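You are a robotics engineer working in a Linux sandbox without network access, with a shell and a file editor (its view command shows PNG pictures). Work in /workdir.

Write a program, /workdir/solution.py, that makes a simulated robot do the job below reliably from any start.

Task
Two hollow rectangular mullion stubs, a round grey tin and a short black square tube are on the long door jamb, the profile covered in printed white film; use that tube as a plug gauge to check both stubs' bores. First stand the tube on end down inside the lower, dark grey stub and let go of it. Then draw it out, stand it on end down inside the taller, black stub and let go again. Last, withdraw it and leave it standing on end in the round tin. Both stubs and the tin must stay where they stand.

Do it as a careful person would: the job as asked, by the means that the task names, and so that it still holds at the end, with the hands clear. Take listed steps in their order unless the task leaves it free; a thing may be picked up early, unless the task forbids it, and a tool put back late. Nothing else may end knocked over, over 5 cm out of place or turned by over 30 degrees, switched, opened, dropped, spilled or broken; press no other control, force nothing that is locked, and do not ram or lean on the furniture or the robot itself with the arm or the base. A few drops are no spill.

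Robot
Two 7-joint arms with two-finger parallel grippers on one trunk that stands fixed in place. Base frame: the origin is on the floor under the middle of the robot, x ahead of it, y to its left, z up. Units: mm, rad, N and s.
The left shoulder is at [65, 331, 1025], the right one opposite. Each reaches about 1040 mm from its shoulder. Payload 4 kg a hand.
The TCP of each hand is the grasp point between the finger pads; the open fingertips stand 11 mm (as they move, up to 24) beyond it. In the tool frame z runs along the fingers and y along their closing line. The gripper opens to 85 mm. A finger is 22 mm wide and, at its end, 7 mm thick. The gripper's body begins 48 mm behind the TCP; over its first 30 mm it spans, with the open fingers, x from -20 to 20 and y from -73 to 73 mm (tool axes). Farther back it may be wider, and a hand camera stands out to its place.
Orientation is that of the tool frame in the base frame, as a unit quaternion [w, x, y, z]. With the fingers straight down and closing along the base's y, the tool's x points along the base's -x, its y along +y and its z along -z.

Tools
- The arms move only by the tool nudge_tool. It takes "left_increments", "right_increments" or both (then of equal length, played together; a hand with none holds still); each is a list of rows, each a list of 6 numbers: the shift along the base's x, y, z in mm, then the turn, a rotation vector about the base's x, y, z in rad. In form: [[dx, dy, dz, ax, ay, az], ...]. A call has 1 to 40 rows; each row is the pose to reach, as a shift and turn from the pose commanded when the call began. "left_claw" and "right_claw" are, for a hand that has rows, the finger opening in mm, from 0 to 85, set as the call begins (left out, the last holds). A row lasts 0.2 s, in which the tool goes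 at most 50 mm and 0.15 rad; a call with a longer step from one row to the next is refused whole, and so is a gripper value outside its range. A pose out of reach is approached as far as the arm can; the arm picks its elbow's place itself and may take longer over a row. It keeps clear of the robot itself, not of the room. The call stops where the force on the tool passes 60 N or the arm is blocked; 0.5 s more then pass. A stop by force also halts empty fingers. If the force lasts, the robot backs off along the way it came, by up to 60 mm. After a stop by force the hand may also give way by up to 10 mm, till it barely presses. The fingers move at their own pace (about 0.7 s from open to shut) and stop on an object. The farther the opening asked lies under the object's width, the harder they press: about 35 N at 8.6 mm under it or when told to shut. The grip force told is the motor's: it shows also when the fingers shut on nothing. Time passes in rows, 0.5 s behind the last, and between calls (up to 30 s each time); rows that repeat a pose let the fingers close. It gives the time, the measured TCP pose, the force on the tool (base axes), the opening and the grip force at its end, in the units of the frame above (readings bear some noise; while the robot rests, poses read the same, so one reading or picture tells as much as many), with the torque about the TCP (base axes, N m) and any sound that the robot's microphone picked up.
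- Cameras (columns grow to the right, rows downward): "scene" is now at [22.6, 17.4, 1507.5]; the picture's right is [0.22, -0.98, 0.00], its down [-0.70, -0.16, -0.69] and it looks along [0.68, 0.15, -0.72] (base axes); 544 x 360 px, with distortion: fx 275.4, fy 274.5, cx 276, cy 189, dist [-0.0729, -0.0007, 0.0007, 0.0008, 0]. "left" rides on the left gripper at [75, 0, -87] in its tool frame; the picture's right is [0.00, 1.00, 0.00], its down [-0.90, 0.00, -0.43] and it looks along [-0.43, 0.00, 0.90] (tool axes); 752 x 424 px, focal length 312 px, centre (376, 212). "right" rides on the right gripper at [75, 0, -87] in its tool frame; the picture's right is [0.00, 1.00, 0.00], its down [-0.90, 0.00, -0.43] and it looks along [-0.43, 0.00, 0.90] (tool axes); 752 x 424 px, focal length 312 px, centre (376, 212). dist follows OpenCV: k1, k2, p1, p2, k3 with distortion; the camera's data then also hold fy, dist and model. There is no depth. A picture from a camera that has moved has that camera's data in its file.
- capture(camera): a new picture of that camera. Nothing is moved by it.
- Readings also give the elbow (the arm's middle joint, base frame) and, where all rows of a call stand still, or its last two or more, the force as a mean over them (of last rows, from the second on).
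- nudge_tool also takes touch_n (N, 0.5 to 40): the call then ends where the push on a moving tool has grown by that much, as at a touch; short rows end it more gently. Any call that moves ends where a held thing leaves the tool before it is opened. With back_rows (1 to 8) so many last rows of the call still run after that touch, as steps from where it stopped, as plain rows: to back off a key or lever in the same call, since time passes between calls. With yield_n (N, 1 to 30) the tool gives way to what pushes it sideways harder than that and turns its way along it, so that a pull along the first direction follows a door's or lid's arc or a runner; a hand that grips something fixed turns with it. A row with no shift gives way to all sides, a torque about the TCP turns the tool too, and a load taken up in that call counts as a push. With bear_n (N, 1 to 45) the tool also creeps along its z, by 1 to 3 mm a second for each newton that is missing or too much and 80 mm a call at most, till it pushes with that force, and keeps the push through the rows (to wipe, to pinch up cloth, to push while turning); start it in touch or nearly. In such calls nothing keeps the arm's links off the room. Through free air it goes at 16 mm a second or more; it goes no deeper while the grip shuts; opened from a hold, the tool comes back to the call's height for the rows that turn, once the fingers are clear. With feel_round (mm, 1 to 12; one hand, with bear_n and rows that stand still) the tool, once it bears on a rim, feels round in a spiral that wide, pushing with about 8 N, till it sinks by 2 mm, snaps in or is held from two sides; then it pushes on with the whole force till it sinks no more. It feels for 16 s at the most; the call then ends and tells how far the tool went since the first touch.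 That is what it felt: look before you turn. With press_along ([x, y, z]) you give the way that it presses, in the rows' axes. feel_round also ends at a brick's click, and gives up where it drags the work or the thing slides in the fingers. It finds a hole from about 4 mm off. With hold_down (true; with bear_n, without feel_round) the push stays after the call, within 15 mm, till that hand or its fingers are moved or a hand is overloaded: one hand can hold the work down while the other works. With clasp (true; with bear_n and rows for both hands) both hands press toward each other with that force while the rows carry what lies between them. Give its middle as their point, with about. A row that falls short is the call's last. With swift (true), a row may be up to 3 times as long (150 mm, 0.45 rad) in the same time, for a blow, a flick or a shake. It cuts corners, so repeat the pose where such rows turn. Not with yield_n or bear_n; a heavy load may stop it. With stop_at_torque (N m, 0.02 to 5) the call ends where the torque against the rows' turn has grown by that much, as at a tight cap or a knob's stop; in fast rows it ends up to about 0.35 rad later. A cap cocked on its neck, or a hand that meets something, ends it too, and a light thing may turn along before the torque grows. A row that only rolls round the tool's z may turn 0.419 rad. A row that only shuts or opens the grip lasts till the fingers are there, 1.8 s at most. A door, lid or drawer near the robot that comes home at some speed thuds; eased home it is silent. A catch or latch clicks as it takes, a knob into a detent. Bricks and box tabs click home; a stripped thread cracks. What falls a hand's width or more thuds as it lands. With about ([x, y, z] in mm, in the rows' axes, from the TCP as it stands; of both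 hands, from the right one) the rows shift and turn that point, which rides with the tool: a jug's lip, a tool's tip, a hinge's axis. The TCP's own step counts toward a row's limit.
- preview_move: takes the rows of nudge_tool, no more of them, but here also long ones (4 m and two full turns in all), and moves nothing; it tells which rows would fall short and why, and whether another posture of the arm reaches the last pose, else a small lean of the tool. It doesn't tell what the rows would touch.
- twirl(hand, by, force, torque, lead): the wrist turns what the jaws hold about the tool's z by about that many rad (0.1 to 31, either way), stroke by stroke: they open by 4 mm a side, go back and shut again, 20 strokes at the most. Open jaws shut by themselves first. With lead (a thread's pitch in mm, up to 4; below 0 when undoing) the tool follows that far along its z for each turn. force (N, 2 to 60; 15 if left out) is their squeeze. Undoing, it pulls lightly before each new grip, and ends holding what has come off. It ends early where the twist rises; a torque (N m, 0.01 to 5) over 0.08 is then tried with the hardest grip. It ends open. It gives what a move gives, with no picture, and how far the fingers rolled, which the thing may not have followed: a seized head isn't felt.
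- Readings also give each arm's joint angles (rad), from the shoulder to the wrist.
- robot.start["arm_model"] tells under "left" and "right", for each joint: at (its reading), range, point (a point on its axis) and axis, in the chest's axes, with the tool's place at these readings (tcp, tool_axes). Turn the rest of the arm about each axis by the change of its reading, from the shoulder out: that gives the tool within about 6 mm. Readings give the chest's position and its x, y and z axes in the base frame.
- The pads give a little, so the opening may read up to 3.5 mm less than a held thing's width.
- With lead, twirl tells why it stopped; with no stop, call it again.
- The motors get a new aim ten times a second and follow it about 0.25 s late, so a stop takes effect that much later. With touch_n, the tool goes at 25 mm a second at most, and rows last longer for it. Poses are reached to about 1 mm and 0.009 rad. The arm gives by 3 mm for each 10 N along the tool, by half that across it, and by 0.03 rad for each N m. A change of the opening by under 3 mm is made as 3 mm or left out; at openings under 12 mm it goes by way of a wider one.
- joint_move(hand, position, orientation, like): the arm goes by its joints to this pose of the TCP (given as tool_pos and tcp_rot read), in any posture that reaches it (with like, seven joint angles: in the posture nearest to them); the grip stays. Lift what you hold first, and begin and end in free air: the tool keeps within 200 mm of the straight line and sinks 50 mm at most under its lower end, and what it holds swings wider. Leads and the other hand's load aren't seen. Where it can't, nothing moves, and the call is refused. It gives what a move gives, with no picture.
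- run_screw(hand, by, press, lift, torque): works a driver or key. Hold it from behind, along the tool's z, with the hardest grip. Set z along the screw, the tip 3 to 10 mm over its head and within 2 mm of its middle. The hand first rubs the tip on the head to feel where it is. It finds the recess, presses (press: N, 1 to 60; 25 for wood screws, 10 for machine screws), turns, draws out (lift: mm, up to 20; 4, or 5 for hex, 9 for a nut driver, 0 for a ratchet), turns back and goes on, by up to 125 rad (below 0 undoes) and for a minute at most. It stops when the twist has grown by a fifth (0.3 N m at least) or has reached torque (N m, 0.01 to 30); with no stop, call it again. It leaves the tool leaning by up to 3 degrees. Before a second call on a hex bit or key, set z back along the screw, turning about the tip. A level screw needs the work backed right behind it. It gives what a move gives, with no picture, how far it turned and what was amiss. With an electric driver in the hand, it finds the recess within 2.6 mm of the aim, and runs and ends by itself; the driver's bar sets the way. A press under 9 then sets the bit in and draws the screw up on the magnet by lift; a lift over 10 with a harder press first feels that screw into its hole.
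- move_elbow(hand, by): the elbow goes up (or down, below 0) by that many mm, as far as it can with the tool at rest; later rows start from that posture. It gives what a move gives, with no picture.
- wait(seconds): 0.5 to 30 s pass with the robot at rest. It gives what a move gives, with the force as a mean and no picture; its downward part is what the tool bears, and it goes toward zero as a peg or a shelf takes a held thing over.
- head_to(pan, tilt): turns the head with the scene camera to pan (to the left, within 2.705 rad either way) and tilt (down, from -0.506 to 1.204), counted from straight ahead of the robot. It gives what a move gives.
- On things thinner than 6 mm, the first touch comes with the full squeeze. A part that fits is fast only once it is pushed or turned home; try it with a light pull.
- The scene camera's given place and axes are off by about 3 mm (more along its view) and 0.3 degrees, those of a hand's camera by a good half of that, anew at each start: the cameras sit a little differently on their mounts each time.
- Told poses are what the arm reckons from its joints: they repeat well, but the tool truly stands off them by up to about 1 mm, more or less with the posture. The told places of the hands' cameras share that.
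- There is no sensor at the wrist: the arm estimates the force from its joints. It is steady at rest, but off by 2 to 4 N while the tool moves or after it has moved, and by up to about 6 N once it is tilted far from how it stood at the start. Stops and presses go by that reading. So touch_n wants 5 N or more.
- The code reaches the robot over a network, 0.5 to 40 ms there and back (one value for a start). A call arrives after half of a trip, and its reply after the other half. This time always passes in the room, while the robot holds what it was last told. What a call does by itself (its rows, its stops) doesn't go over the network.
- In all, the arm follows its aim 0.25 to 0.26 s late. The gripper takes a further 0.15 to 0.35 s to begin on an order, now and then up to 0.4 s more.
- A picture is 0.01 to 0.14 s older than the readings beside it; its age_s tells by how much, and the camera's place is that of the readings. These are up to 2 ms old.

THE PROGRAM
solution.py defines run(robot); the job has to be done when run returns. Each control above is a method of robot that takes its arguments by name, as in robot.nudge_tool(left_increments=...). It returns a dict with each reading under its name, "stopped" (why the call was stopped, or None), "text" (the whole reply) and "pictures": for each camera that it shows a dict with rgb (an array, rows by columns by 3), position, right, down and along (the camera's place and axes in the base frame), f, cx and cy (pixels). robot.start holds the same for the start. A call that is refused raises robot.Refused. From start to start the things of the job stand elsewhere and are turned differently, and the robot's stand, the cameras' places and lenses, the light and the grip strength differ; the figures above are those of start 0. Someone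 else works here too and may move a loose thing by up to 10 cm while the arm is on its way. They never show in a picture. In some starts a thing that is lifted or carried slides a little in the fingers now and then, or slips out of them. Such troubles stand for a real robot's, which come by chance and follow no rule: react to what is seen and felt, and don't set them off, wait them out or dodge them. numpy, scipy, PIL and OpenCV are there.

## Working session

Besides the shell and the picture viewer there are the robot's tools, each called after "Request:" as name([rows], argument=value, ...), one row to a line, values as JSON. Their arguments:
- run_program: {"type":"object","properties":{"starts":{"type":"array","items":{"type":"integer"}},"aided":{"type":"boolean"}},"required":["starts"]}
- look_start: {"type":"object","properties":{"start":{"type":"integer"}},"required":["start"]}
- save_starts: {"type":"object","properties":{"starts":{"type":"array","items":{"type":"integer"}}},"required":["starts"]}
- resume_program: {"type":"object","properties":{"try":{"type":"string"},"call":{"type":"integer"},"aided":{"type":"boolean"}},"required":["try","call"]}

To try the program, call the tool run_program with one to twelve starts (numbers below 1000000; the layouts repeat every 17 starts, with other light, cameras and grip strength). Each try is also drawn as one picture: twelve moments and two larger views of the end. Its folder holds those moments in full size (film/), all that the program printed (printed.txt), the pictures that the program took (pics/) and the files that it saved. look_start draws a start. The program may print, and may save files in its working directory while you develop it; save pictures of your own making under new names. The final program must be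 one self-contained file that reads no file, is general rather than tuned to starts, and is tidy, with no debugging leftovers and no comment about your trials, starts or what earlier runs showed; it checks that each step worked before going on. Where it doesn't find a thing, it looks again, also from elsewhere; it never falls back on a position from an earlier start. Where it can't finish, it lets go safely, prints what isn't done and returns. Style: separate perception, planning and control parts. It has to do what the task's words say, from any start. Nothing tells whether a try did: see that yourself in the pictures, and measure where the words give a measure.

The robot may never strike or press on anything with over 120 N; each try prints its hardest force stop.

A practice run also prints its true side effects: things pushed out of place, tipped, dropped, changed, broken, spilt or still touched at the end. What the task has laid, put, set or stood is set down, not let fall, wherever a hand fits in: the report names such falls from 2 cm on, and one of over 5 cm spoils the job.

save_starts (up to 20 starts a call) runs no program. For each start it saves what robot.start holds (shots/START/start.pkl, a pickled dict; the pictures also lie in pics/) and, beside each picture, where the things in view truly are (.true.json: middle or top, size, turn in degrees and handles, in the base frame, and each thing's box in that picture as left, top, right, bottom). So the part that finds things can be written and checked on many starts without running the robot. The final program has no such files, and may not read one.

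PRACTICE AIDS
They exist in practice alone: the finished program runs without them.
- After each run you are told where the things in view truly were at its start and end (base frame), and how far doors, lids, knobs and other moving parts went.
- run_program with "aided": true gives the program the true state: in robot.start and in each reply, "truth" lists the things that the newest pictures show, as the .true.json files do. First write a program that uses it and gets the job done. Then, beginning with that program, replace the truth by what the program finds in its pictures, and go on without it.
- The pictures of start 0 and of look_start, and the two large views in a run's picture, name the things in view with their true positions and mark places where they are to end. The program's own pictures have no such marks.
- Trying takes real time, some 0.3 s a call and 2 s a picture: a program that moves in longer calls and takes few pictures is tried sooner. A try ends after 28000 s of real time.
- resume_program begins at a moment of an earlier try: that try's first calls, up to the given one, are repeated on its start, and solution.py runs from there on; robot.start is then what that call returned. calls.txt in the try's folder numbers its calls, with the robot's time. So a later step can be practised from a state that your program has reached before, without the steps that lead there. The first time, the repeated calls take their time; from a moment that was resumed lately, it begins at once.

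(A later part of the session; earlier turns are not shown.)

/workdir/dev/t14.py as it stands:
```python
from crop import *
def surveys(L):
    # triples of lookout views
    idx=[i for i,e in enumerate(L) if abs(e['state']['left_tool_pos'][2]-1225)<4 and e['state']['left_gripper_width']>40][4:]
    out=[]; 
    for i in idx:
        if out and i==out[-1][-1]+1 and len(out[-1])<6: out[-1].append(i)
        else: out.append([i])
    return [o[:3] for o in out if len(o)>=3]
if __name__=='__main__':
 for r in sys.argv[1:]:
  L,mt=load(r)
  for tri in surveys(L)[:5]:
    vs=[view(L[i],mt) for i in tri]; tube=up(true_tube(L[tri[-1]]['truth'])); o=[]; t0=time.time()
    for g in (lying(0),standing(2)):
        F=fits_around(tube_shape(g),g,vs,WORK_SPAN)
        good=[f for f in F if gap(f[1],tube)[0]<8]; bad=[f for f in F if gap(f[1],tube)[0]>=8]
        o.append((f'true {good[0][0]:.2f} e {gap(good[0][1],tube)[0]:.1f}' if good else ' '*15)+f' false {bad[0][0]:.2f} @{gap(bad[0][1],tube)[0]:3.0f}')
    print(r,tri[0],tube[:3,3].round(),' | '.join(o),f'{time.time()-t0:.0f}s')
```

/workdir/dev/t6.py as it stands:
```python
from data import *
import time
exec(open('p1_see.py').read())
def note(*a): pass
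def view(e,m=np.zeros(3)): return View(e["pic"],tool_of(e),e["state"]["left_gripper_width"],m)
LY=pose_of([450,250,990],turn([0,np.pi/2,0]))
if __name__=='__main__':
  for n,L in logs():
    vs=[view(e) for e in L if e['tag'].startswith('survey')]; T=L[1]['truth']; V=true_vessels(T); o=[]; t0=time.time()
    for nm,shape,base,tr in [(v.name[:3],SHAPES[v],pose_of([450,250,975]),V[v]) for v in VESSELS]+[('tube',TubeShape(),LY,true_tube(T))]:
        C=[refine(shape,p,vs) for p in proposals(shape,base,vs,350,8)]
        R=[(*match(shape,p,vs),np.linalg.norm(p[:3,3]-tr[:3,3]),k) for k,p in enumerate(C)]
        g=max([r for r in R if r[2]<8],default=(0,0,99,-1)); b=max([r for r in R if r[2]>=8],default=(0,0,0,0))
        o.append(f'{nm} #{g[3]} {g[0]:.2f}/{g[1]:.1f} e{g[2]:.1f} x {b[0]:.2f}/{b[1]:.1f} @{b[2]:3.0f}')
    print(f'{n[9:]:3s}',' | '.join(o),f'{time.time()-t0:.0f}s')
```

```bash
cd /workdir; ls dev; wc -l dev/p*.py; cat dev/build.sh; cat dev/p0_head.py dev/p1_see.py
```

```text
aided1.py
aided2.py
aided3.py
build.sh
crop.py
data.py
draw.py
drift.py
f_drop.py
full.py
full2.py
kin0.py
p0_head.py
p1_see.py
p1_v1.py
p2_old.py
p2_plan.py
p2_v3.py
p3_act.py
p3_v1.py
p9_dev.py
sheet.py
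sm.sh
sw.py
t10.py
t11.py
t12.py
t13.py
t14.py
t15.py
t16.py
t17.py
t18.py
t19.py
t20.py
t3.py
t4.py
t5.py
t6.py
t7.py
t8.py
t9.py
tplan.py
tplan2.py
tr.sh
   171 dev/p0_head.py
   419 dev/p1_see.py
   375 dev/p1_v1.py
   206 dev/p2_old.py
   247 dev/p2_plan.py
   243 dev/p2_v3.py
   269 dev/p3_act.py
   239 dev/p3_v1.py
    33 dev/p9_dev.py
  2202 total
cd /workdir/dev; cat p0_head.py p1_see.py p2_plan.py p3_act.py p9_dev.py $1 > ../solution.py
"""Checks two mullion stubs with a square tube as plug gauge, then stands the tube in a tin.

Parts: geometry, perception (edge models fitted to hand camera pictures), planning (grasps and
paths, tried on a model of the arm), control (guarded moves) and the job itself.
Units are mm, rad and N; places are in the base frame unless said otherwise.
"""
import copy
import itertools
from dataclasses import dataclass, replace

import cv2
import numpy as np
from scipy.spatial.transform import Rotation

# ======================================================================================
# The parts, and geometry
# ======================================================================================

UP = np.array([0.0, 0.0, 1.0])
JAMB_TOP = 975.0
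TUBE_SIDE, TUBE_LENGTH, TUBE_WALL = 30.0, 150.0, 1.5


@dataclass(frozen=True)
class Vessel:
    """Something the tube is stood in. Its pose is that of the middle of its bore, on the jamb."""
    name: str
    height: float
    floor: float
    outer: tuple    # half sizes, or the radius alone
    inner: tuple

    @property
    def round(self):
        return len(self.outer) == 1


GREY_STUB = Vessel("grey stub", 45.0, 0.0, (62.0, 27.0), (47.0, 24.0))
BLACK_STUB = Vessel("black stub", 65.0, 0.0, (62.0, 27.0), (47.0, 24.0))
TIN = Vessel("tin", 60.0, 4.0, (42.0,), (40.0,))
VESSELS = (GREY_STUB, BLACK_STUB, TIN)


def pose_of(position, rotation=np.eye(3)):
    pose = np.eye(4)
    pose[:3, :3], pose[:3, 3] = rotation, position
    return pose


def turn(vector):
    return Rotation.from_rotvec(vector).as_matrix()


def heading(angle):
    return np.array([np.cos(angle), np.sin(angle), 0.0])


def yaw_of(pose):
    return np.arctan2(pose[1, 0], pose[0, 0])


def wrap(angle):
    return (angle + np.pi) % (2 * np.pi) - np.pi


def raised(pose, by):
    return pose_of(pose[:3, 3] + by * UP, pose[:3, :3])


def placed(pose, points):
    return points @ pose[:3, :3].T + pose[:3, 3]


def gap(a, b):
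    """Distance and angle between two poses."""
    cosine = (np.trace(a[:3, :3].T @ b[:3, :3]) - 1) / 2
    return np.linalg.norm(a[:3, 3] - b[:3, 3]), np.arccos(np.clip(cosine, -1, 1))


def attitude(yaw, lean=np.zeros(3)):
    """Fingers down, camera toward yaw; then the wrist leans toward `lean` by that vector's length."""
    return turn(np.cross(UP, lean)) @ turn(yaw * UP) @ np.diag([1.0, -1.0, -1.0])


def yaw_and_lean(rotation):
    """The inverse of attitude()."""
    level = -rotation[:, 2] * [1, 1, 0]
    lean = level * np.arccos(np.clip(-rotation[2, 2], -1, 1)) / max(np.linalg.norm(level), 1e-9)
    return yaw_of(turn(-np.cross(UP, lean)) @ rotation), lean


def turning(first, last, swing):
    """Yaw and lean of a first tool pose and their changes to the last; the yaw's is the one nearest to swing."""
    (yaw, lean), (last_yaw, last_lean) = yaw_and_lean(first[:3, :3]), yaw_and_lean(last[:3, :3])
    return yaw, lean, swing + wrap(last_yaw - yaw - swing), last_lean - lean


def between(first, last, steps, swing=0.0):
    """Tool poses that lead from first to last, changing place, yaw and lean evenly."""
    yaw, lean, yaw_change, lean_change = turning(first, last, swing)
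    share = np.arange(1, steps + 1)[:, None] / steps
    poses = np.tile(np.eye(4), (steps, 1, 1))
    poses[:, :3, 3] = first[:3, 3] + share * (last[:3, 3] - first[:3, 3])
    poses[:, :3, :3] = (turn(np.cross(UP, lean + share * lean_change))
                        @ turn((yaw + share * yaw_change) * UP) @ attitude(0.0))
    return list(poses)


def steps_between(first, last, shift, swing=0.0):
    """How many steps of at most that shift, and of a gentle turn, lead from first to last."""
    _, _, yaw_change, lean_change = turning(first, last, swing)
    return max(1, int(np.ceil(max(gap(first, last)[0] / shift, (abs(yaw_change) + np.linalg.norm(lean_change)) / 0.11))))


def block(x, y, z, step=np.inf):
    """A grid of points that fills a box; its corners if no step is given."""
    sides = [np.linspace(a, b, max(2, int(np.ceil(abs(b - a) / step)) + 1)) for a, b in (x, y, z)]
    return np.array(list(itertools.product(*sides)))


def hand_boxes(opening):
    """The fingers, their links and the palm, as boxes in the tool frame."""
    pad = opening / 2
    tip = np.sqrt(57.5 ** 2 - (pad - 5.5) ** 2) - 33
    half = [((-11, 11), (pad, pad + 7), (tip - 18, tip)),
            ((-11, 11), (pad, pad + 14), (tip - 38, tip - 18)),
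            ((-14, 14), (pad, pad + 31), (tip - 60, tip - 40)),
            ((-20, 20), (0, 72), (-80, -48))]
    return half + [(x, (-y[1], -y[0]), z) for x, y, z in half]


def hand_points(opening):
    wrist, camera = ((-42, 42), (-42, 42), (-200, -80)), ((40, 98), (-48, 48), (-115, -72))
    return np.vstack([block(*box, step=10) for box in hand_boxes(opening)]
                     + [block(*wrist, step=21), block(*camera, step=16)])


TUBE_BOX = [(-size / 2, size / 2) for size in (TUBE_SIDE, TUBE_SIDE, TUBE_LENGTH)]
TUBE_CORNERS, TUBE_BODY = block(*TUBE_BOX), block(*TUBE_BOX, step=15)
TUBE_FACES = [heading(quarter * np.pi / 2) for quarter in range(4)]
TUBE_SYMMETRIES = [pose_of(np.zeros(3), turn([flip, 0, 0]) @ turn(quarter * np.pi / 2 * UP))
                   for flip in (0, np.pi) for quarter in range(4)]


def standing_pose(vessel, vessel_pose, twist=0.0):
    return vessel_pose @ pose_of((vessel.floor + TUBE_LENGTH / 2) * UP, turn(twist * UP))


def outside_by(half_sizes, points):
    """How far points in a vessel's frame lie outside a section of it, along each of its axes."""
    if len(half_sizes) == 1:
        return np.linalg.norm(points[:, :2], axis=1, keepdims=True) - half_sizes
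    return np.abs(points[:, :2]) - half_sizes


def row_of(vessels):
    """The middle of the vessels and the direction of their row."""
    places = np.array([pose[:3, 3] for pose in vessels.values()])
    return places.mean(0), np.linalg.svd(places - places.mean(0))[2][0]


def clearance(points, vessels):
    """The least distance of the points from the vessels, taken as solid."""
    least = np.inf
    for vessel, pose in vessels.items():
        local = placed(np.linalg.inv(pose), points)
        out = np.column_stack([outside_by(vessel.outer, local), local[:, 2] - vessel.height])
        least = min(least, (np.linalg.norm(np.maximum(out, 0), axis=1) + np.minimum(out.max(1), 0)).min())
    return least


# ======================================================================================
# Perception
# ======================================================================================

LEVEL = [0, 1, 5]       # freedoms of a fit, out of: shifts along x, y, z and turns about them
UPRIGHT = [0, 1, 2, 5]
FREE = [0, 1, 2, 3, 4, 5]
IN_FINGERS = [0, 1, 2, 4]
LEVER = 60.0            # a fit weighs a turn by the shift that it makes at this distance
FAINT, FAIR, GOOD = 0.25, 0.35, 0.5     # of a match
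WORK_MIDDLE, WORK_SPAN = np.array([450.0, 250.0, JAMB_TOP]), 400.0      # where things are searched for


class View:
    """A hand camera's picture as slopes of brightness, with the part that the hand hides."""

    def __init__(self, picture, tool, opening, mount):
        self.tool = tool
        self.eye = picture["position"] + tool[:3, :3] @ mount
        axes = np.array([picture["right"], picture["down"], picture["along"]], float)
        self.matrix = np.array([[picture["f"], 0, picture["cx"]], [0, picture["f"], picture["cy"]], [0, 0, 1]]) @ axes
        self.light = np.log(cv2.GaussianBlur(picture["rgb"].max(2).astype(np.float32), (0, 0), 0.8) + 20)
        self.slope = slopes(self.light)
        self.clear = np.zeros(self.light.shape, np.float32)
        self.clear[3:-3, 3:-3] = 1
        for box in hand_boxes(opening):
            self.blank(placed(tool, block(*box)))

    def project(self, points):
        image = (points - self.eye) @ self.matrix.T
        return image[..., :2] / np.maximum(image[..., 2:], 1.0)

    def blank(self, corners):
        hull = cv2.convexHull(np.clip(self.project(corners), -5000, 5000).astype(np.int32))
        cv2.fillConvexPoly(self.clear, hull, 0)
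        cv2.polylines(self.clear, [hull], True, 0, 7)

    def without(self, tube):
        """This view with the tube blanked out as well, if its pose is known."""
        view = copy.copy(self)
        if tube is not None:
            view.clear = self.clear.copy()
            view.blank(placed(tube, TUBE_CORNERS))
        return view

    def remounted(self, mount):
        """This view with the camera shifted on the hand, along the tool's axes."""
        view = copy.copy(self)
        view.eye = self.eye + self.tool[:3, :3] @ mount
        return view

    def from_tool(self):
        """This view in the frame of the tool."""
        view = copy.copy(self)
        view.eye, view.matrix = placed(np.linalg.inv(self.tool), self.eye), self.matrix @ self.tool[:3, :3]
        return view


def slopes(light):
    return np.dstack([cv2.Sobel(light, cv2.CV_32F, *order) / 8 for order in ((1, 0), (0, 1))])


def sample(image, pixels):
    return cv2.remap(image, pixels.astype(np.float32), None, cv2.INTER_LINEAR)


def edge_strength(slope, normal, faint, signed):
    """Near 1 where the brightness clearly rises along the normal; where it falls, near -1 if signed."""
    cosine = (slope * normal).sum(-1) / np.sqrt((slope ** 2).sum(-1) + faint ** 2)
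    return (cosine if signed else np.abs(cosine)) ** 3


def edge_line(start, end, bright, step=6.0):
    """Rows of point, tangent and the way to the brighter side, along a straight edge."""
    start, end = np.array(start, float), np.array(end, float)
    length = np.linalg.norm(end - start)
    count = max(2, round(length / step))
    points = start + (np.arange(count)[:, None] + 0.5) / count * (end - start)
    return np.stack(np.broadcast_arrays(points, (end - start) / length, np.array(bright, float)), 1)


def end_line(end, face, out, bright):
    """An edge across one end of the tube, that far out toward one of its faces."""
    middle, along = end * TUBE_LENGTH / 2 + out * face, (out - 2) * np.cross(end, face)
    return edge_line(middle - along, middle + along, bright, 2.7)


class Shape:
    """The edges by which a thing is known; edges(eye) gives those that are seen from that place."""
    faint = 0.08        # a slope of brightness that barely counts as an edge
    signed = True       # whether the brighter side of each edge is known
    glare = 0.0         # how many pixels the brighter side reaches over an edge
    symmetry = 1        # how often it looks the same in a turn about the vertical; 0 if round
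    worth = 1.0         # of a perfect match: small shapes match by chance more easily
    lengthwise = np.zeros(3)    # the way along which most of its edges run, if there is one


class StubShape(Shape):
    """A stub shows by the bright saw cut on top of its walls."""
    faint, glare, lengthwise = 0.12, 0.25, heading(0.0)

    def __init__(self, height):
        walls = [((-50, side), (50, side), (0, 1, 0)) for side in (-25.7, 25.7)]
        walls += [((end, -22), (end, 22), (1, 0, 0)) for end in (-49.8, 49.8, 59)]
        self.rim = np.vstack([edge_line((*a, height) + shift, (*b, height) + shift, -shift)
                              for a, b, across in walls for shift in np.outer((-1.4, 1.4), across)])

    def edges(self, eye):
        return self.rim


class TinShape(Shape):
    """The tin shows by its rim, its foot, its sides and what is seen of its floor."""
    faint, signed, symmetry = 0.04, False, 0

    def edges(self, eye):
        out = np.array([heading(angle) for angle in np.arange(40) * np.pi / 20])
        rim, foot, floor = (np.stack([radius * out + level * UP, np.cross(UP, out), out], 1)
                            for radius, level in ((41.5, TIN.height), (TIN.outer[0], 0), (TIN.inner[0], TIN.floor)))
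        rays = eye - floor[:, 0]
        at_rim = floor[:, 0] + rays * (TIN.height - TIN.floor) / rays[:, 2:]
        parts = [rim, foot[out @ eye > TIN.outer[0] + 15], floor[np.hypot(*at_rim[:, :2].T) < TIN.inner[0] - 2]]
        if np.hypot(*eye[:2]) > 2.5 * TIN.outer[0]:
            for side in (-1, 1):
                normal = heading(np.arctan2(eye[1], eye[0]) + side * np.arccos(TIN.outer[0] / np.hypot(*eye[:2])))
                parts.append(edge_line(TIN.outer[0] * normal, TIN.outer[0] * normal + TIN.height * UP, normal, 12))
        return np.vstack(parts)


class TubeTopShape(Shape):
    """A standing tube's sides mirror what is round it; it shows by the dark bore inside the bright cut on top."""
    glare, symmetry, worth = 0.9, 4, 0.7

    def edges(self, eye):
        return np.vstack([end_line(UP, face, TUBE_SIDE / 2 - TUBE_WALL, face) for face in TUBE_FACES])


class TubeShape(Shape):
    """A lying or held tube shows by its dark outline, and by its bore where an end is seen."""
    glare, symmetry, lengthwise = 0.5, 2, UP

    def edges(self, eye):
        half, parts = TUBE_SIDE / 2, []
        for face, beside in zip(TUBE_FACES, TUBE_FACES[1:] + TUBE_FACES[:1]):
            facing = face @ eye > half
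            if facing != (beside @ eye > half):
                corner = half * (face + beside)
                parts.append(edge_line(corner - TUBE_LENGTH / 2 * UP, corner + TUBE_LENGTH / 2 * UP, face + beside))
            for end in (UP, -UP):
                view = eye - end * TUBE_LENGTH / 2
                if end @ view > 0.25 * np.linalg.norm(view):
                    parts.append(end_line(end, face, half - TUBE_WALL, face))
                elif facing or end @ view > 0:
                    parts.append(end_line(end, face, half, face + end))
        return np.vstack(parts)


class HeldTubeShape(TubeShape):
    """The camera looks along the held tube's face, which then mirrors the jamb and may be the brighter side."""
    signed, glare = False, 0.0


SHAPES = {vessel: TinShape() if vessel.round else StubShape(vessel.height) for vessel in VESSELS}


def visible_edges(shape, pose, view):
    """Places, pixels and picture normals of the shape's edge points in view, and the share in view."""
    edges = shape.edges(placed(np.linalg.inv(pose), view.eye)) @ pose[:3, :3].T
    points = edges[:, 0] + pose[:3, 3]
    pixels = view.project(points)
    tangents, brighter = (view.project(points + edges[:, k]) - pixels for k in (1, 2))
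    normals = tangents[:, ::-1] * [1, -1] / (np.linalg.norm(tangents, axis=1, keepdims=True) + 1e-9)
    normals *= np.sign((normals * brighter).sum(1, keepdims=True))
    seen = sample(view.clear, pixels[None])[0] > 0.99
    return points[seen], (pixels - shape.glare * normals)[seen], normals[seen], seen.mean()


def match(shape, pose, views):
    """How well the views bear out the shape at this pose, up to 1. A glimpse counts for less."""
    total = shown = 0.0
    for view in views:
        _, pixels, normals, share = visible_edges(shape, pose, view)
        if share:
            slope = sample(view.slope, pixels[:, None] + np.array([-0.5, 0.5])[:, None] * normals[:, None])
            total += share * edge_strength(slope, normals[:, None], shape.faint, shape.signed).max(1).mean()
            shown += share
    return shape.worth * total / (shown + 0.1)


def nearest_edges(shape, view, pixels, normals, reach):
    """For each pixel, how far along its normal the picture's edge lies, and how clear that is."""
    offsets = np.arange(-reach, reach + 0.1, 0.5)
    across = pixels[:, None] + offsets[:, None] * normals[:, None]
    slope = sample(view.slope, across)
    strength = edge_strength(slope, normals[:, None], shape.faint, shape.signed).clip(0)
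    rise = np.abs((slope * normals[:, None]).sum(-1))
    plain = rise * np.exp(sample(view.light, across))   # on a log scale, edges lie toward the dark
    crest = np.zeros(rise.shape, bool)
    crest[:, 1:-1] = (plain[:, 1:-1] >= plain[:, :-2]) & (plain[:, 1:-1] >= plain[:, 2:])
    merit = crest * strength * rise ** 0.3 * np.exp(-0.5 * (offsets / reach) ** 2)
    best = merit.argmax(1)
    return offsets[best], (crest * strength)[np.arange(len(best)), best]


def edge_misses(shape, pose, view, reach):
    """For each edge point in view: how it moves with the six freedoms, its miss and its weight."""
    points, pixels, normals, share = visible_edges(shape, pose, view)
    if not share:
        return np.zeros((0, 6)), np.zeros(0), np.zeros(0)
    shifts = ((view.project(points + np.eye(3)[:, None]) - view.project(points)) * normals).sum(-1).T
    turns = np.cross(points - pose[:3, 3], shifts) / LEVER * bool(shape.symmetry)
    return np.hstack([shifts, turns]), *nearest_edges(shape, view, pixels, normals, reach)


def robust_step(parts, reach):
    """The least squares step for sets of rates, misses and weights; far misses count for little."""
    rates, misses, weights = (np.concatenate(column) for column in zip(*parts))
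    step = np.zeros(rates.shape[1])
    for _ in range(6):
        trust = weights / (1 + ((misses - rates @ step) / (0.25 * reach + 0.3)) ** 2) ** 2
        step = np.linalg.solve((rates.T * trust) @ rates + 0.3 * np.eye(len(step)), rates.T @ (trust * misses))
    return step


def stepped(pose, freedoms, step):
    change = step @ np.eye(6)[freedoms]
    return pose_of(pose[:3, 3] + change[:3], turn(change[3:] / LEVER) @ pose[:3, :3])


def refine(shape, pose, views, freedoms=LEVEL, reaches=(8, 6, 4, 3, 2.5, 2)):
    """Moves the pose till the shape's edges lie on the pictures' edges. Turns are about its origin."""
    for reach in reaches:
        parts = [edge_misses(shape, pose, view, reach) for view in views]
        pose = stepped(pose, freedoms, robust_step([(rates[:, freedoms], *rest) for rates, *rest in parts], reach))
    return pose


def fit_mount(views, vessels):
    """How far the camera sits off its told place on the hand, from views with the hand turned both ways."""
    mount, poses = np.zeros(3), dict(vessels)
    for reach in (6, 5, 4, 3, 2.5, 2, 2) if vessels else ():
        parts = []
        for view, (vessel, pose) in itertools.product(views, poses.items()):
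            rates, *rest = edge_misses(SHAPES[vessel], pose, view.remounted(mount), reach)
            own = [rates[:, LEVEL] * (other == vessel) for other in poses]
            parts.append((np.hstack([-rates[:, :3] @ view.tool[:3, :3]] + own), *rest))
        steps = robust_step(parts, reach).reshape(-1, 3)
        mount = mount + steps[0]
        poses = {vessel: stepped(pose, LEVEL, step) for (vessel, pose), step in zip(poses.items(), steps[1:])}
    note('mount', mount)
    return mount if np.linalg.norm(mount) < 10 else np.zeros(3)


def proposals(shape, pose, views, span, count=8):
    """The likeliest poses of the shape, turned about the vertical and shifted level by up to span."""
    cell, directions = 2.5, 32
    local = np.linalg.inv(pose)
    edges = np.vstack([shape.edges(placed(local, pose[:3, 3] + (side, side, 600))) for side in (-250, 250)])
    edges = edges[np.unique(edges.reshape(len(edges), -1).round(2), axis=0, return_index=True)[1]] @ pose[:3, :3].T
    edges = edges[np.abs(edges[:, 1, 2]) < 0.1]
    if not len(edges):
        return []
    points, normals = edges[:, 0], np.cross(edges[:, 1], UP)
    normals *= np.sign((normals * edges[:, 2]).sum(1, keepdims=True))
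    levels, level_of = np.unique(points[:, 2].round(), return_inverse=True)
    inner, margin = int(span / cell), int(np.hypot(*points[:, :2].T).max() / cell) + 2
    ticks = np.arange(-2 * (inner + margin), 2 * (inner + margin) + 1) * cell / 2
    plane = np.stack(np.broadcast_arrays(ticks, ticks[:, None], 0.0), -1) + pose[:3, 3]
    maps = []
    for level in levels:
        total, shown = 0.0, 0.5
        for view in views:
            pixels = view.project(plane + level * UP)
            clear = cv2.erode(sample(view.clear, pixels), np.ones((3, 3))) > 0.99
            slope = slopes(sample(view.light, pixels)) * clear[..., None]
            slope /= np.sqrt((slope ** 2).sum(-1, keepdims=True) + np.float32(shape.faint) ** 2)
            cosines = [slope @ heading(2 * np.pi * k / directions)[:2].astype(np.float32) for k in range(directions)]
            total += np.array([cv2.dilate(cosine if shape.signed else np.abs(cosine), np.ones((3, 3)))[::2, ::2]
                               for cosine in cosines]).clip(0) ** 3
            shown += clear[::2, ::2]
        maps.append((total / shown).astype(np.float32))
    yaws = np.arange(0, 2 * np.pi / shape.symmetry, np.radians(3)) if shape.symmetry else np.zeros(1)
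    size = 2 * inner + 1
    scores = np.zeros((len(yaws), size, size), np.float32)
    for score, yaw in zip(scores, yaws):
        cells = np.rint(points @ turn(yaw * UP).T / cell).astype(int) + margin
        bins = np.rint((np.arctan2(normals[:, 1], normals[:, 0]) + yaw) * directions / (2 * np.pi)).astype(int)
        for (column, row, _), level, direction in zip(cells, level_of, bins % directions):
            score += maps[level][direction, row:row + size, column:column + size]
    best = scores.max(0)
    peaks = np.argwhere((best == cv2.dilate(best, np.ones((7, 7)))) & (best > 0))
    peaks = peaks[np.argsort(-best[tuple(peaks.T)])[:count]]
    return [pose_of(pose[:3, 3] + [(column - inner) * cell, (row - inner) * cell, 0],
                    turn(yaws[scores[:, row, column].argmax()] * UP) @ pose[:3, :3]) for row, column in peaks]


def fit(shape, start, views, freedoms=LEVEL):
    """Match and pose of the shape near the start, and at its height."""
    pose = refine(shape, refine(shape, start, views, LEVEL, (8, 6, 4)), views, freedoms, (4, 3, 2.5, 2))
    off = pose[2, 3] - start[2, 3]
    return match(shape, pose, views) * (abs(off) < 10), raised(pose, -off)


def search(shape, middle, views, span, freedoms=LEVEL):
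    return [fit(shape, start, views, freedoms) for start in proposals(shape, middle, views, span)]


def best_first(fits):
    return sorted(fits, key=lambda fit: -fit[0])


def confirm(shape, expected, views):
    """The exact pose of a thing that is about where it is expected; None if it has gone from there."""
    quality, pose = fit(shape, expected, views)
    # A long thing that was pushed along its length still matches in part.
    pushed = [fit(shape, expected @ pose_of(by * shape.lengthwise), views)[0] - 0.1
              for by in range(-96, 97, 8) if shape.lengthwise.any()]
    note('confirm', type(shape).__name__, quality, pose, gap(pose, expected)[0], round(max(pushed, default=0) + .1, 2))
    return pose if quality > max([FAINT] + pushed) else None


def find_vessels(views, known):
    """The vessels that the views show, each at a place of its own."""
    fits = [(*found, vessel) for vessel in VESSELS
            for found in search(SHAPES[vessel], pose_of(WORK_MIDDLE), views, WORK_SPAN, UPRIGHT)]
    for vessel, last_seen in known.items():
        quality, pose = fit(SHAPES[vessel], last_seen, views, UPRIGHT)
        fits.append((quality + 0.04, pose, vessel))
    found = {}
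    for quality, pose, vessel in best_first(fits):
        if quality > FAIR and vessel not in found and all(gap(pose, other)[0] > 45 for other in found.values()):
            found[vessel] = pose
            note('vessel', vessel.name, quality, pose, [round(q, 2) for q, p, v in best_first(fits) if v == vessel and gap(p, pose)[0] > 20][:1])
    return found


def tube_shape(tube):
    return TubeTopShape() if tube[2, 2] > 0.5 else TubeShape()


def lying(height):
    return pose_of(WORK_MIDDLE + (height + TUBE_SIDE / 2) * UP, turn([0, np.pi / 2, 0]))


def standing(height):
    return pose_of(WORK_MIDDLE + (height + TUBE_LENGTH / 2) * UP)


def leaning(upright, vessels):
    """The upright tube tilted about its top, so that it rests on the nearest vessel's rim."""
    top = placed(upright, TUBE_LENGTH / 2 * UP)
    vessel = min(vessels, key=lambda vessel: gap(vessels[vessel], upright)[0])
    local = placed(np.linalg.inv(vessels[vessel]), top)[:2]
    room = np.array(vessel.inner) - 17
    inside = local * min(1, room[0] / np.linalg.norm(local)) if vessel.round else np.clip(local, -room, room)
    axis = top - placed(vessels[vessel], np.array([*inside, vessel.height]))
    axis /= np.linalg.norm(axis)
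    return pose_of(top - TUBE_LENGTH / 2 * axis, Rotation.align_vectors(axis, UP)[0].as_matrix() @ upright[:3, :3])


def stands_in(tube, vessel, vessel_pose):
    foot = placed(np.linalg.inv(vessel_pose) @ tube, -TUBE_LENGTH / 2 * UP[None])
    return bool(tube[2, 2] > 0.99 and abs(foot[0, 2] - vessel.floor) < 10
                and outside_by(vessel.inner, foot).max() < 5 - TUBE_SIDE / 2)


def standing_fits(views, vessels):
    """Fits of the tube standing in one of the vessels."""
    return [(quality, tube) for vessel, pose in vessels.items()
            for quality, tube in search(TubeTopShape(), standing_pose(vessel, pose), views, 40.0, UPRIGHT)
            if stands_in(tube, vessel, pose)]


def lying_fits(views, vessels):
    """Fits of the tube lying flat on the jamb, beside the vessels."""
    return [(quality, tube) for quality, tube in search(TubeShape(), lying(0), views, WORK_SPAN, UPRIGHT)
            if clearance(placed(tube, TUBE_BODY), vessels) > -6]


def fallen_fits(views, vessels):
    """Fits of the tube wherever it may have fallen: propped up, leaning or beside the jamb."""
    guesses = [pose for height in (-45, -25, 15, 30, 45, 65)
               for pose in proposals(TubeShape(), lying(height), views, WORK_SPAN, 6)]
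    guesses += proposals(TubeTopShape(), standing(0), views, WORK_SPAN, 6)
    guesses += [leaning(pose, vessels) for height in (-3, -14, -25)
                for pose in proposals(TubeTopShape(), standing(height), views, WORK_SPAN, 6)]
    poses = [refine(tube_shape(guess), guess, views, FREE, (14, 12, 10, 8, 6, 4, 3, 2, 2)) for guess in guesses]
    return [(match(tube_shape(pose), pose, views) - 0.07, pose)     # a free fit flatters the match
            for guess, pose in zip(guesses, poses) if gap(guess, pose)[0] < 30]


def find_tube(views, vessels):
    """Match and pose of the likeliest tube at or beside the row of vessels."""
    middle, along = row_of(vessels)
    fits = [(0.0, None)]
    for finder in (standing_fits, lying_fits, fallen_fits):
        fits = best_first(fits + [(quality, tube) for quality, tube in finder(views, vessels)
                                  if abs(np.cross(along, tube[:3, 3] - middle)[2]) < 200])
        note('tube', finder.__name__, *fits[0], [round(q, 2) for q, p in fits if p is not None and gap(p, fits[0][1])[0] > 20][:1])
        if fits[0][0] > GOOD:
            break
    return fits[0]


def tube_in_hand(views, expected):
    """The tube's pose in the tool frame, or None. It may have slid or pivoted between the pads."""
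    shape, down = HeldTubeShape(), -views[0].tool[2, :3]
    views = [view.from_tool() for view in views]
    fits = []
    for slide, pivot in itertools.product((0, 6, 13), (0, -0.07, 0.07, -0.15, 0.15)):
        guess = pose_of(slide * down, turn([0, pivot, 0])) @ expected
        pose = refine(shape, guess, views, IN_FINGERS, (14, 10, 7, 5, 3, 2))
        shift, angle = gap(pose, expected)
        fits.append((match(shape, pose, views) - shift / 200 - angle / 2, pose))
    quality, pose = best_first(fits)[0]
    note('inhand', quality, np.linalg.inv(expected) @ pose)
    return pose if quality > FAINT else None
```

```bash
cd /workdir; cat dev/p2_plan.py; cat dev/p9_dev.py; cat dev/f_drop.py; cat dev/t19.py
```

```text
# ======================================================================================
# Planning
# ======================================================================================

CARRY_LEVEL = JAMB_TOP + max(vessel.height for vessel in VESSELS) + 25   # nothing travels lower
READY_LEVEL = JAMB_TOP + 230    # of the TCP, where the arm changes posture
RELAYING_COST = 2.4     # a direct transfer that costs more is weighed against laying the tube anew
WIDE, NARROW = 58.0, 46.0   # openings of the fingers round the tube
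SWIVELS = (-1.5, -1.0, -0.5, 0.0, 0.5, 1.0, 1.5)


class ArmModel:
    """The arm's kinematics, for many postures at once."""

    def __init__(self, start, hand):
        model = start["arm_model"][hand]
        chest = pose_of(start["chest position"], np.array(start["chest axes"]).T)
        axes = np.array(model["axis"]) @ chest[:3, :3].T
        self.axes = axes / np.linalg.norm(axes, axis=1, keepdims=True)
        self.points = placed(chest, np.array(model["point"]))
        self.tool = chest @ pose_of(model["tcp"], np.array(model["tool_axes"]).T)
        self.at = np.array(model["at"])
        self.low, self.high = np.array(model["range"]).T
        self.trunk, self.shoulder = chest[:3, 3], self.points[1]
        self.hand_length = np.linalg.norm(self.tool[:3, 3] - self.points[5])

    def forward(self, joints):
        """Tool poses, and a point and the axis of each joint."""
        moved = np.tile(np.eye(4), (len(joints), 1, 1))
        points, axes = [], []
        for point, axis, angle in zip(self.points, self.axes, (joints - self.at).T):
            points.append(moved[:, :3, :3] @ point + moved[:, :3, 3])
            axes.append(moved[:, :3, :3] @ axis)
            step = np.tile(np.eye(4), (len(joints), 1, 1))
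            step[:, :3, :3] = turn(angle[:, None] * axis)
            step[:, :3, 3] = point - step[:, :3, :3] @ point
            moved = moved @ step
        return moved @ self.tool, np.stack(points, 1), np.stack(axes, 1)

    def reach(self, joints, goals, rounds=3):
        """Goes to the goals by the least joint motion, as the arm does; also gives the misses."""
        for left in range(rounds, -1, -1):
            tool, points, axes = self.forward(joints)
            twist = Rotation.from_matrix(goals[:, :3, :3] @ tool[:, :3, :3].transpose(0, 2, 1)).as_rotvec()
            error = np.hstack([(goals[:, :3, 3] - tool[:, :3, 3]) / 300, twist])
            if not left:
                return joints, points, np.linalg.norm(error, axis=1)
            rates = np.concatenate([np.cross(axes, tool[:, None, :3, 3] - points) / 300, axes], 2)
            damped = rates.transpose(0, 2, 1) @ rates + 1e-3 * np.eye(6)
            joints = joints + np.clip((rates @ np.linalg.solve(damped, error[..., None]))[..., 0], -0.5, 0.5)

    def bearing(self, pose):
        """The direction in which the wrist stands from the shoulder."""
        x, y, _ = pose[:3, 3] - self.hand_length * pose[:3, 2] - self.shoulder
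        return np.arctan2(y, x)

    def unwound(self, pose):
        """The yaw of a tool pose, counted within the last joint's single turn."""
        bearing = self.bearing(pose)
        return bearing + wrap(yaw_and_lean(pose[:3, :3])[0] - bearing)

    def posture(self, pose, swivel=0.0):
        """Joints for a pose with the fingers about straight down; swivel takes the elbow aside."""
        bearing = self.bearing(pose)
        seed = [0.6 * swivel - bearing, 0.2 + 0.25 * abs(swivel), swivel, 1.3, 0, 1.7,
                bearing - self.unwound(pose) + 0.3 * swivel]
        return self.reach(np.array([seed]), pose[None], rounds=8)[0][0]

    def room(self, joints, paths):
        """For each path, the least room (rad) to a joint's end, a stretched arm or a low elbow."""
        least = np.full(len(paths), np.inf)
        for goals in np.swapaxes(paths, 0, 1):
            joints, points, miss = self.reach(joints, goals)
            elbow, wrist = points[:, 3], points[:, 5]
            least = np.min([least, (joints - self.low).min(1), (self.high - joints).min(1),
                            joints[:, 3] - 0.25, np.abs(joints[:, 5]) - 0.25,
                            (elbow[:, 2] - CARRY_LEVEL - 130) / 300,
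                            (np.linalg.norm((wrist - self.trunk)[:, :2], axis=1) - 220) / 200,
                            np.where(miss > 0.02, -1.0, 1.0)], axis=0)
        return least


@dataclass
class Transfer:
    """One way to take the tube and set it down elsewhere."""
    tube: np.ndarray        # the tube's pose, z toward the end that goes up, x toward the hand
    grip: np.ndarray        # the tool's pose in the tube's frame
    opening: float
    target: np.ndarray      # the tube's pose once it is set down
    swing: float            # the hand's turn about the vertical on the way
    cost: float
    vessel: Vessel = None           # that the target is in
    ready: np.ndarray = None        # the pose and the posture from which the arm sets out
    posture: np.ndarray = None
    room: float = 0  # DEV

    @property
    def grasp(self):
        return self.tube @ self.grip

    @property
    def goal(self):
        return self.target @ self.grip


def at_level(pose, points, level):
    """The pose moved up or down till the lowest of the points, in its frame, is at that level."""
    return raised(pose, level - placed(pose, points)[:, 2].min())


def load_points(grip):
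    """The corners of the held tube and of the fingers, in the tool frame."""
    fingers = [block(*box) for box in hand_boxes(TUBE_SIDE)]
    return np.vstack([placed(np.linalg.inv(grip), TUBE_CORNERS)] + fingers)


FINGERTIPS = block((-11, 11), (-45, 45), (0, 24))


def hover_pose(grasp, tube):
    """Above a grasp, with the fingertips over the vessels and over the tube."""
    return at_level(grasp, FINGERTIPS, max(CARRY_LEVEL, placed(tube, TUBE_CORNERS)[:, 2].max() + 18))


def ready_pose(arm, hover):
    """Fingers straight down, where the last joint already stands as it must for the hover pose."""
    spot = hover[:3, 3] - arm.shoulder
    spot *= np.clip(np.hypot(*spot[:2]), 330, 480) / np.hypot(*spot[:2])
    ready = pose_of([*(arm.shoulder + spot)[:2], max(READY_LEVEL, hover[2, 3])], attitude(0.0))
    bearing = arm.bearing(ready)
    ready[:3, :3] = attitude(bearing + np.clip(arm.unwound(hover) - bearing, -2.7, 2.7))
    return ready


def sighting_pose(goal, origin):
    """Beside a goal, on the origin's side, from where the camera sees the goal past the held tube."""
    lean = yaw_and_lean(goal[:3, :3])[1]
    side = goal[:3, 1] * np.copysign(1, goal[:3, 1] @ (origin[:3, 3] - goal[:3, 3]))
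    back = lean * min(100, max(0, 400 * (np.linalg.norm(lean) - 0.45)))
    return pose_of(goal[:3, 3] + 55 * side + back, goal[:3, :3])


def carried(pose, grip):
    """The pose moved up or down till all that is carried is just above the carrying level."""
    return at_level(pose, load_points(grip), CARRY_LEVEL)


def carry_path(first, last, grip, steps, swing):
    points = load_points(grip)
    return [at_level(pose, points, CARRY_LEVEL) for pose in [first] + between(first, last, steps, swing)]


def grips(tube, slants):
    """Ways to hold the tube with the camera looking down one face: tube pose, grip and a cost.

    Slants are the angles between tool and tube that may be used if the tube lies.
    """
    for pose in tube @ np.array(TUBE_SYMMETRIES):
        if pose[2, 0] > 0.85:       # lying, this face up: the fingertips stay over what it lies on
            for slant, along in itertools.product(np.radians(slants), (5, 20, 35, 50)):
                out = 4 + 24 * np.sin(slant) + 11 * np.cos(slant) - TUBE_SIDE / 2
                cost = abs(along - 30 * np.sqrt(2) * np.cos(slant)) / 60 + abs(slant - np.radians(slants[0])) * 1.5
                yield pose, pose_of([out, 0, along], attitude(0.0, slant * heading(0.0))), cost
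        elif pose[2, 2] > 0.5:      # standing, this end up
            for slant in np.radians([0, 12, 24, 36]):
                yield pose, pose_of([5 * np.sin(slant), 0, 42], attitude(0.0, slant * heading(0.0))), slant


class Planner:
    """Chooses how the tube is held and set down, so that both the hand and the arm have room."""

    def __init__(self, arm):
        self.arm = arm
        self.failed_grasps = []     # grasps like these are chosen less readily

    def hand_transfers(self, holds, targets, vessels):
        """The pairs of a hold and a target (each with its cost) for which the hand has room."""
        hands = {opening: hand_points(opening) for opening in (WIDE, NARROW)}
        for pose, grip, hold_cost in holds:
            grasp = pose @ grip
            failures = sum(shift < 25 and angle < 0.3 for shift, angle in (gap(grasp, g) for g in self.failed_grasps))
            free = {opening: clearance(placed(grasp, points), vessels) for opening, points in hands.items()}
            opening = WIDE if free[WIDE] > min(10, free[NARROW] - 2) else NARROW
            for target, target_cost in targets if free[opening] > 3 else ():
                free_there = clearance(placed(target @ grip, hands[opening]), vessels)
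                if free_there > 6:
                    swing = self.arm.unwound(target @ grip) - self.arm.unwound(grasp)
                    cost = (hold_cost + target_cost + 0.15 * abs(swing) + 0.5 * (opening == NARROW) + 0.3 * failures ** 2
                            + max(18 - free[opening], 0) / 6 + max(22 - free_there, 0) / 10)
                    yield Transfer(pose, grip, opening, target, swing, cost)

    def best_transfer(self, joints, holds, targets, vessels):
        """The transfer that suits hand and arm best, or None if none can be done."""
        options, paths, postures = [], [], {}
        for transfer in self.hand_transfers(holds, targets, vessels):
            grasp, goal = transfer.grasp, transfer.goal
            hover = hover_pose(grasp, transfer.tube)
            ready = ready_pose(self.arm, hover)
            path = ([ready] + between(ready, hover, 5) + [grasp]
                    + carry_path(grasp, sighting_pose(goal, grasp), transfer.grip, 14, transfer.swing)
                    + [carried(goal, transfer.grip), goal])
            for swivel in SWIVELS:
                key = (grasp.tobytes(), swivel)
                if key not in postures:
                    postures[key] = self.arm.posture(ready, swivel)
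                cost = transfer.cost + 0.1 * abs(swivel) + 0.05 * np.abs(postures[key] - joints).max()
                options.append(replace(transfer, ready=ready, posture=postures[key], cost=cost))
                paths.append(path)
        if not options:
            return None
        rooms = self.arm.room(np.array([option.posture for option in options]), np.array(paths))
        for option, room in zip(options, rooms):
            option.cost += 15 * max(0.1 - room, 0) + max(0.3 - room, 0)
            option.room = room  # DEV
        return min((option for option, room in zip(options, rooms) if room > 0), key=lambda o: o.cost, default=None)

    def standing_transfer(self, joints, tube, vessel, vessels):
        """The transfer that stands the tube in the vessel."""
        twists = np.arange(8) * np.pi / 4 if vessel.round else np.arange(4) * np.pi / 2
        # The tube can shift in the fingers along its x only, so that is best laid along the bore.
        targets = [(standing_pose(vessel, vessels[vessel], twist), 0 if vessel.round else 0.3 * abs(np.sin(twist)))
                   for twist in twists]
        transfer = self.best_transfer(joints, grips(tube, (45, 35, 55, 65)), targets, vessels)
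        return transfer and replace(transfer, vessel=vessel)

    def relaying_transfer(self, joints, tube, vessels):
        """The transfer that lays the tube across the jamb, in the widest gap between the vessels."""
        middle, along = row_of(vessels)
        reach = [(pose[:3, 3] - middle) @ along for pose in vessels.values()]
        spots = [[pose_of(middle + share * along + (TUBE_SIDE / 2) * UP,
                          np.column_stack([UP, side * along, np.cross(UP, side * along)])) for side in (1, -1)]
                 for share in np.arange(min(reach), max(reach), 4)]
        spot = max(spots, key=lambda poses: clearance(placed(poses[0], TUBE_BODY), vessels))
        return self.best_transfer(joints, grips(tube, (90, 75)), [(pose, 0) for pose in spot], vessels)

    def next_transfer(self, joints, tube, vessel, vessels):
        """The next transfer toward the vessel: straight there, or to a place that allows a better hold."""
        direct = self.standing_transfer(joints, tube, vessel, vessels)
        if abs(tube[2, 2]) > 0.5 or direct is not None and direct.cost < RELAYING_COST:
            return direct
        first = self.relaying_transfer(joints, tube, vessels)
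        second = first and self.standing_transfer(joints, first.target, vessel, vessels)
        if second and (direct is None or second.cost + RELAYING_COST / 2 < direct.cost):
            return first
        return direct




# ---- development wrapper
import pickle, time, traceback
np.set_printoptions(suppress=True, precision=2, linewidth=250)
def note(*a):
    def f(x):
        if isinstance(x, np.ndarray) and x.shape == (4, 4):
            return f"{x[:3,3].round(1)} yaw {np.degrees(yaw_of(x)):.0f} z {x[:3,2]}"
        return f"{x:.2f}" if isinstance(x, (float, np.floating)) else str(x)
    with open('trace.txt', 'a') as o: print(*map(f, a), file=o)
class Recorder:
    def __init__(s, r): s.r = r; s.start = r.start; s.Refused = r.Refused; s.log = []; s.T = {}; s.last = dict(r.start); s.n = 0
    def __getattr__(s, name):
        def call(**k):
            s.n += 1
            k = fault(s, name, k)
            r = getattr(s.r, name)(**k)
            for t in r.get('truth', []): s.T[t['name'] + ('_top' if 'top' in t else '')] = t
            if name == 'capture':
                s.log.append(dict(tag=f'p{len(s.log)}', cam=k['camera'], pic=r['pictures'][k['camera']], truth=dict(s.T), state={a: b for a, b in s.last.items() if a not in ('pictures', 'truth', 'arm_model')}))
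                note(f'#{s.n} picture p{len(s.log)-1}')
            else:
                s.last.update(r); t = s.T.get('square tube offcut', {})
                note(f'#{s.n}', r['time'], name, {a: b for a, b in k.items() if a in ('touch_n', 'left_claw')} or '', (r['stopped'] or '')[:75], r['left_tool_pos'], 'w', r['left_gripper_width'], r['left_grasp_force'], 'F', r['left_wrist_force'], 'q', np.round(r['left_joint angles'], 2), t.get('centre', ''), t.get('yaw', ''), t.get('tilt', ''), r.get('sound', '') or '')
            return r
        return call
def fault(s, name, k): return k
_run = run
def run(robot):
    r = Recorder(robot)
    try: _run(r)
    finally: pickle.dump(r.log, open('log.pkl', 'wb'))
import os, random
_F = {}
def fault(s, name, k):
    if not _F:
        random.seed(); _F.update(n=0, at=random.choice(AT), share=random.uniform(0.15, 0.9)); note('fault', _F, os.getcwd())
    if name == 'nudge_tool' and 'left_increments' in k and 'left_claw' not in k and 20 < s.last['left_gripper_width'] < 40 and len(k['left_increments']) > 3:
        _F['n'] += 1
        if _F['n'] == _F['at']:
            rows = k['left_increments']; rows = rows[:max(1, int(len(rows) * _F['share']))]
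            r = s.r.nudge_tool(left_increments=rows); note('DROP at', r['left_tool_pos'])
            s.r.nudge_tool(left_increments=[[0] * 6] * 3, left_claw=42)
            return dict(left_increments=[[0] * 6], left_claw=0)
    return k
AT = (1, 1, 2, 2, 4, 5, 7, 8)
from t14 import *
import t6
N=[]
t6.note=lambda *a: N.append(a)
rng=np.random.default_rng(0); res={}
def tally(k,ok): res.setdefault(k,[]).append(ok)
for r in sys.argv[1:]:
  L,mt=load(r); TV=true_vessels(L[6]['truth'])
  for i,e in enumerate(L):
    tube=up(true_tube(e['truth'])); w=e['state']['left_gripper_width']; z=e['state']['left_tool_pos'][2]; c=None
    if w>40 and 1060<z<1180: c=(tube_shape(tube),tube,[view(e,mt)])
    elif w<40 and i+1<len(L) and L[i+1]['state']['left_gripper_width']<40 and abs(tube[2,2])>.9:
        t2=true_tube(L[i+1]['truth']); v=min(TV,key=lambda v:gap(TV[v],t2)[0]); c=(SHAPES[v],TV[v],[view(x,mt).without(true_tube(x['truth'])) for x in L[i:i+2]])
    if c:
        sh,p,vs=c; n=type(sh).__name__; N.clear(); ok=confirm(sh,raised(p,0)@pose_of(rng.normal(size=3)*1.2*(np.abs(p[2,:3])<.5)),vs) is not None; tally((n,'true'),ok); res.setdefault((n,'margin'),[]).append(N[0][2]-N[0][5] if sh.lengthwise.any() else N[0][2])
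        for k in range(3):
            d=rng.uniform(20,100); a=rng.uniform(0,7)
            q=confirm(sh,pose_of(d*heading(a))@p,vs); tally((n,'moved'),q is None)
        if sh.lengthwise.any(): tally((n,'along'),confirm(sh,p@pose_of(rng.choice([-1,1])*rng.uniform(20,90)*sh.lengthwise),vs) is None)
for k in sorted(res): print(k,len(res[k]),np.round(np.sort(res[k])[:4],2) if k[1]=='margin' else round(np.mean(res[k]),2))
```

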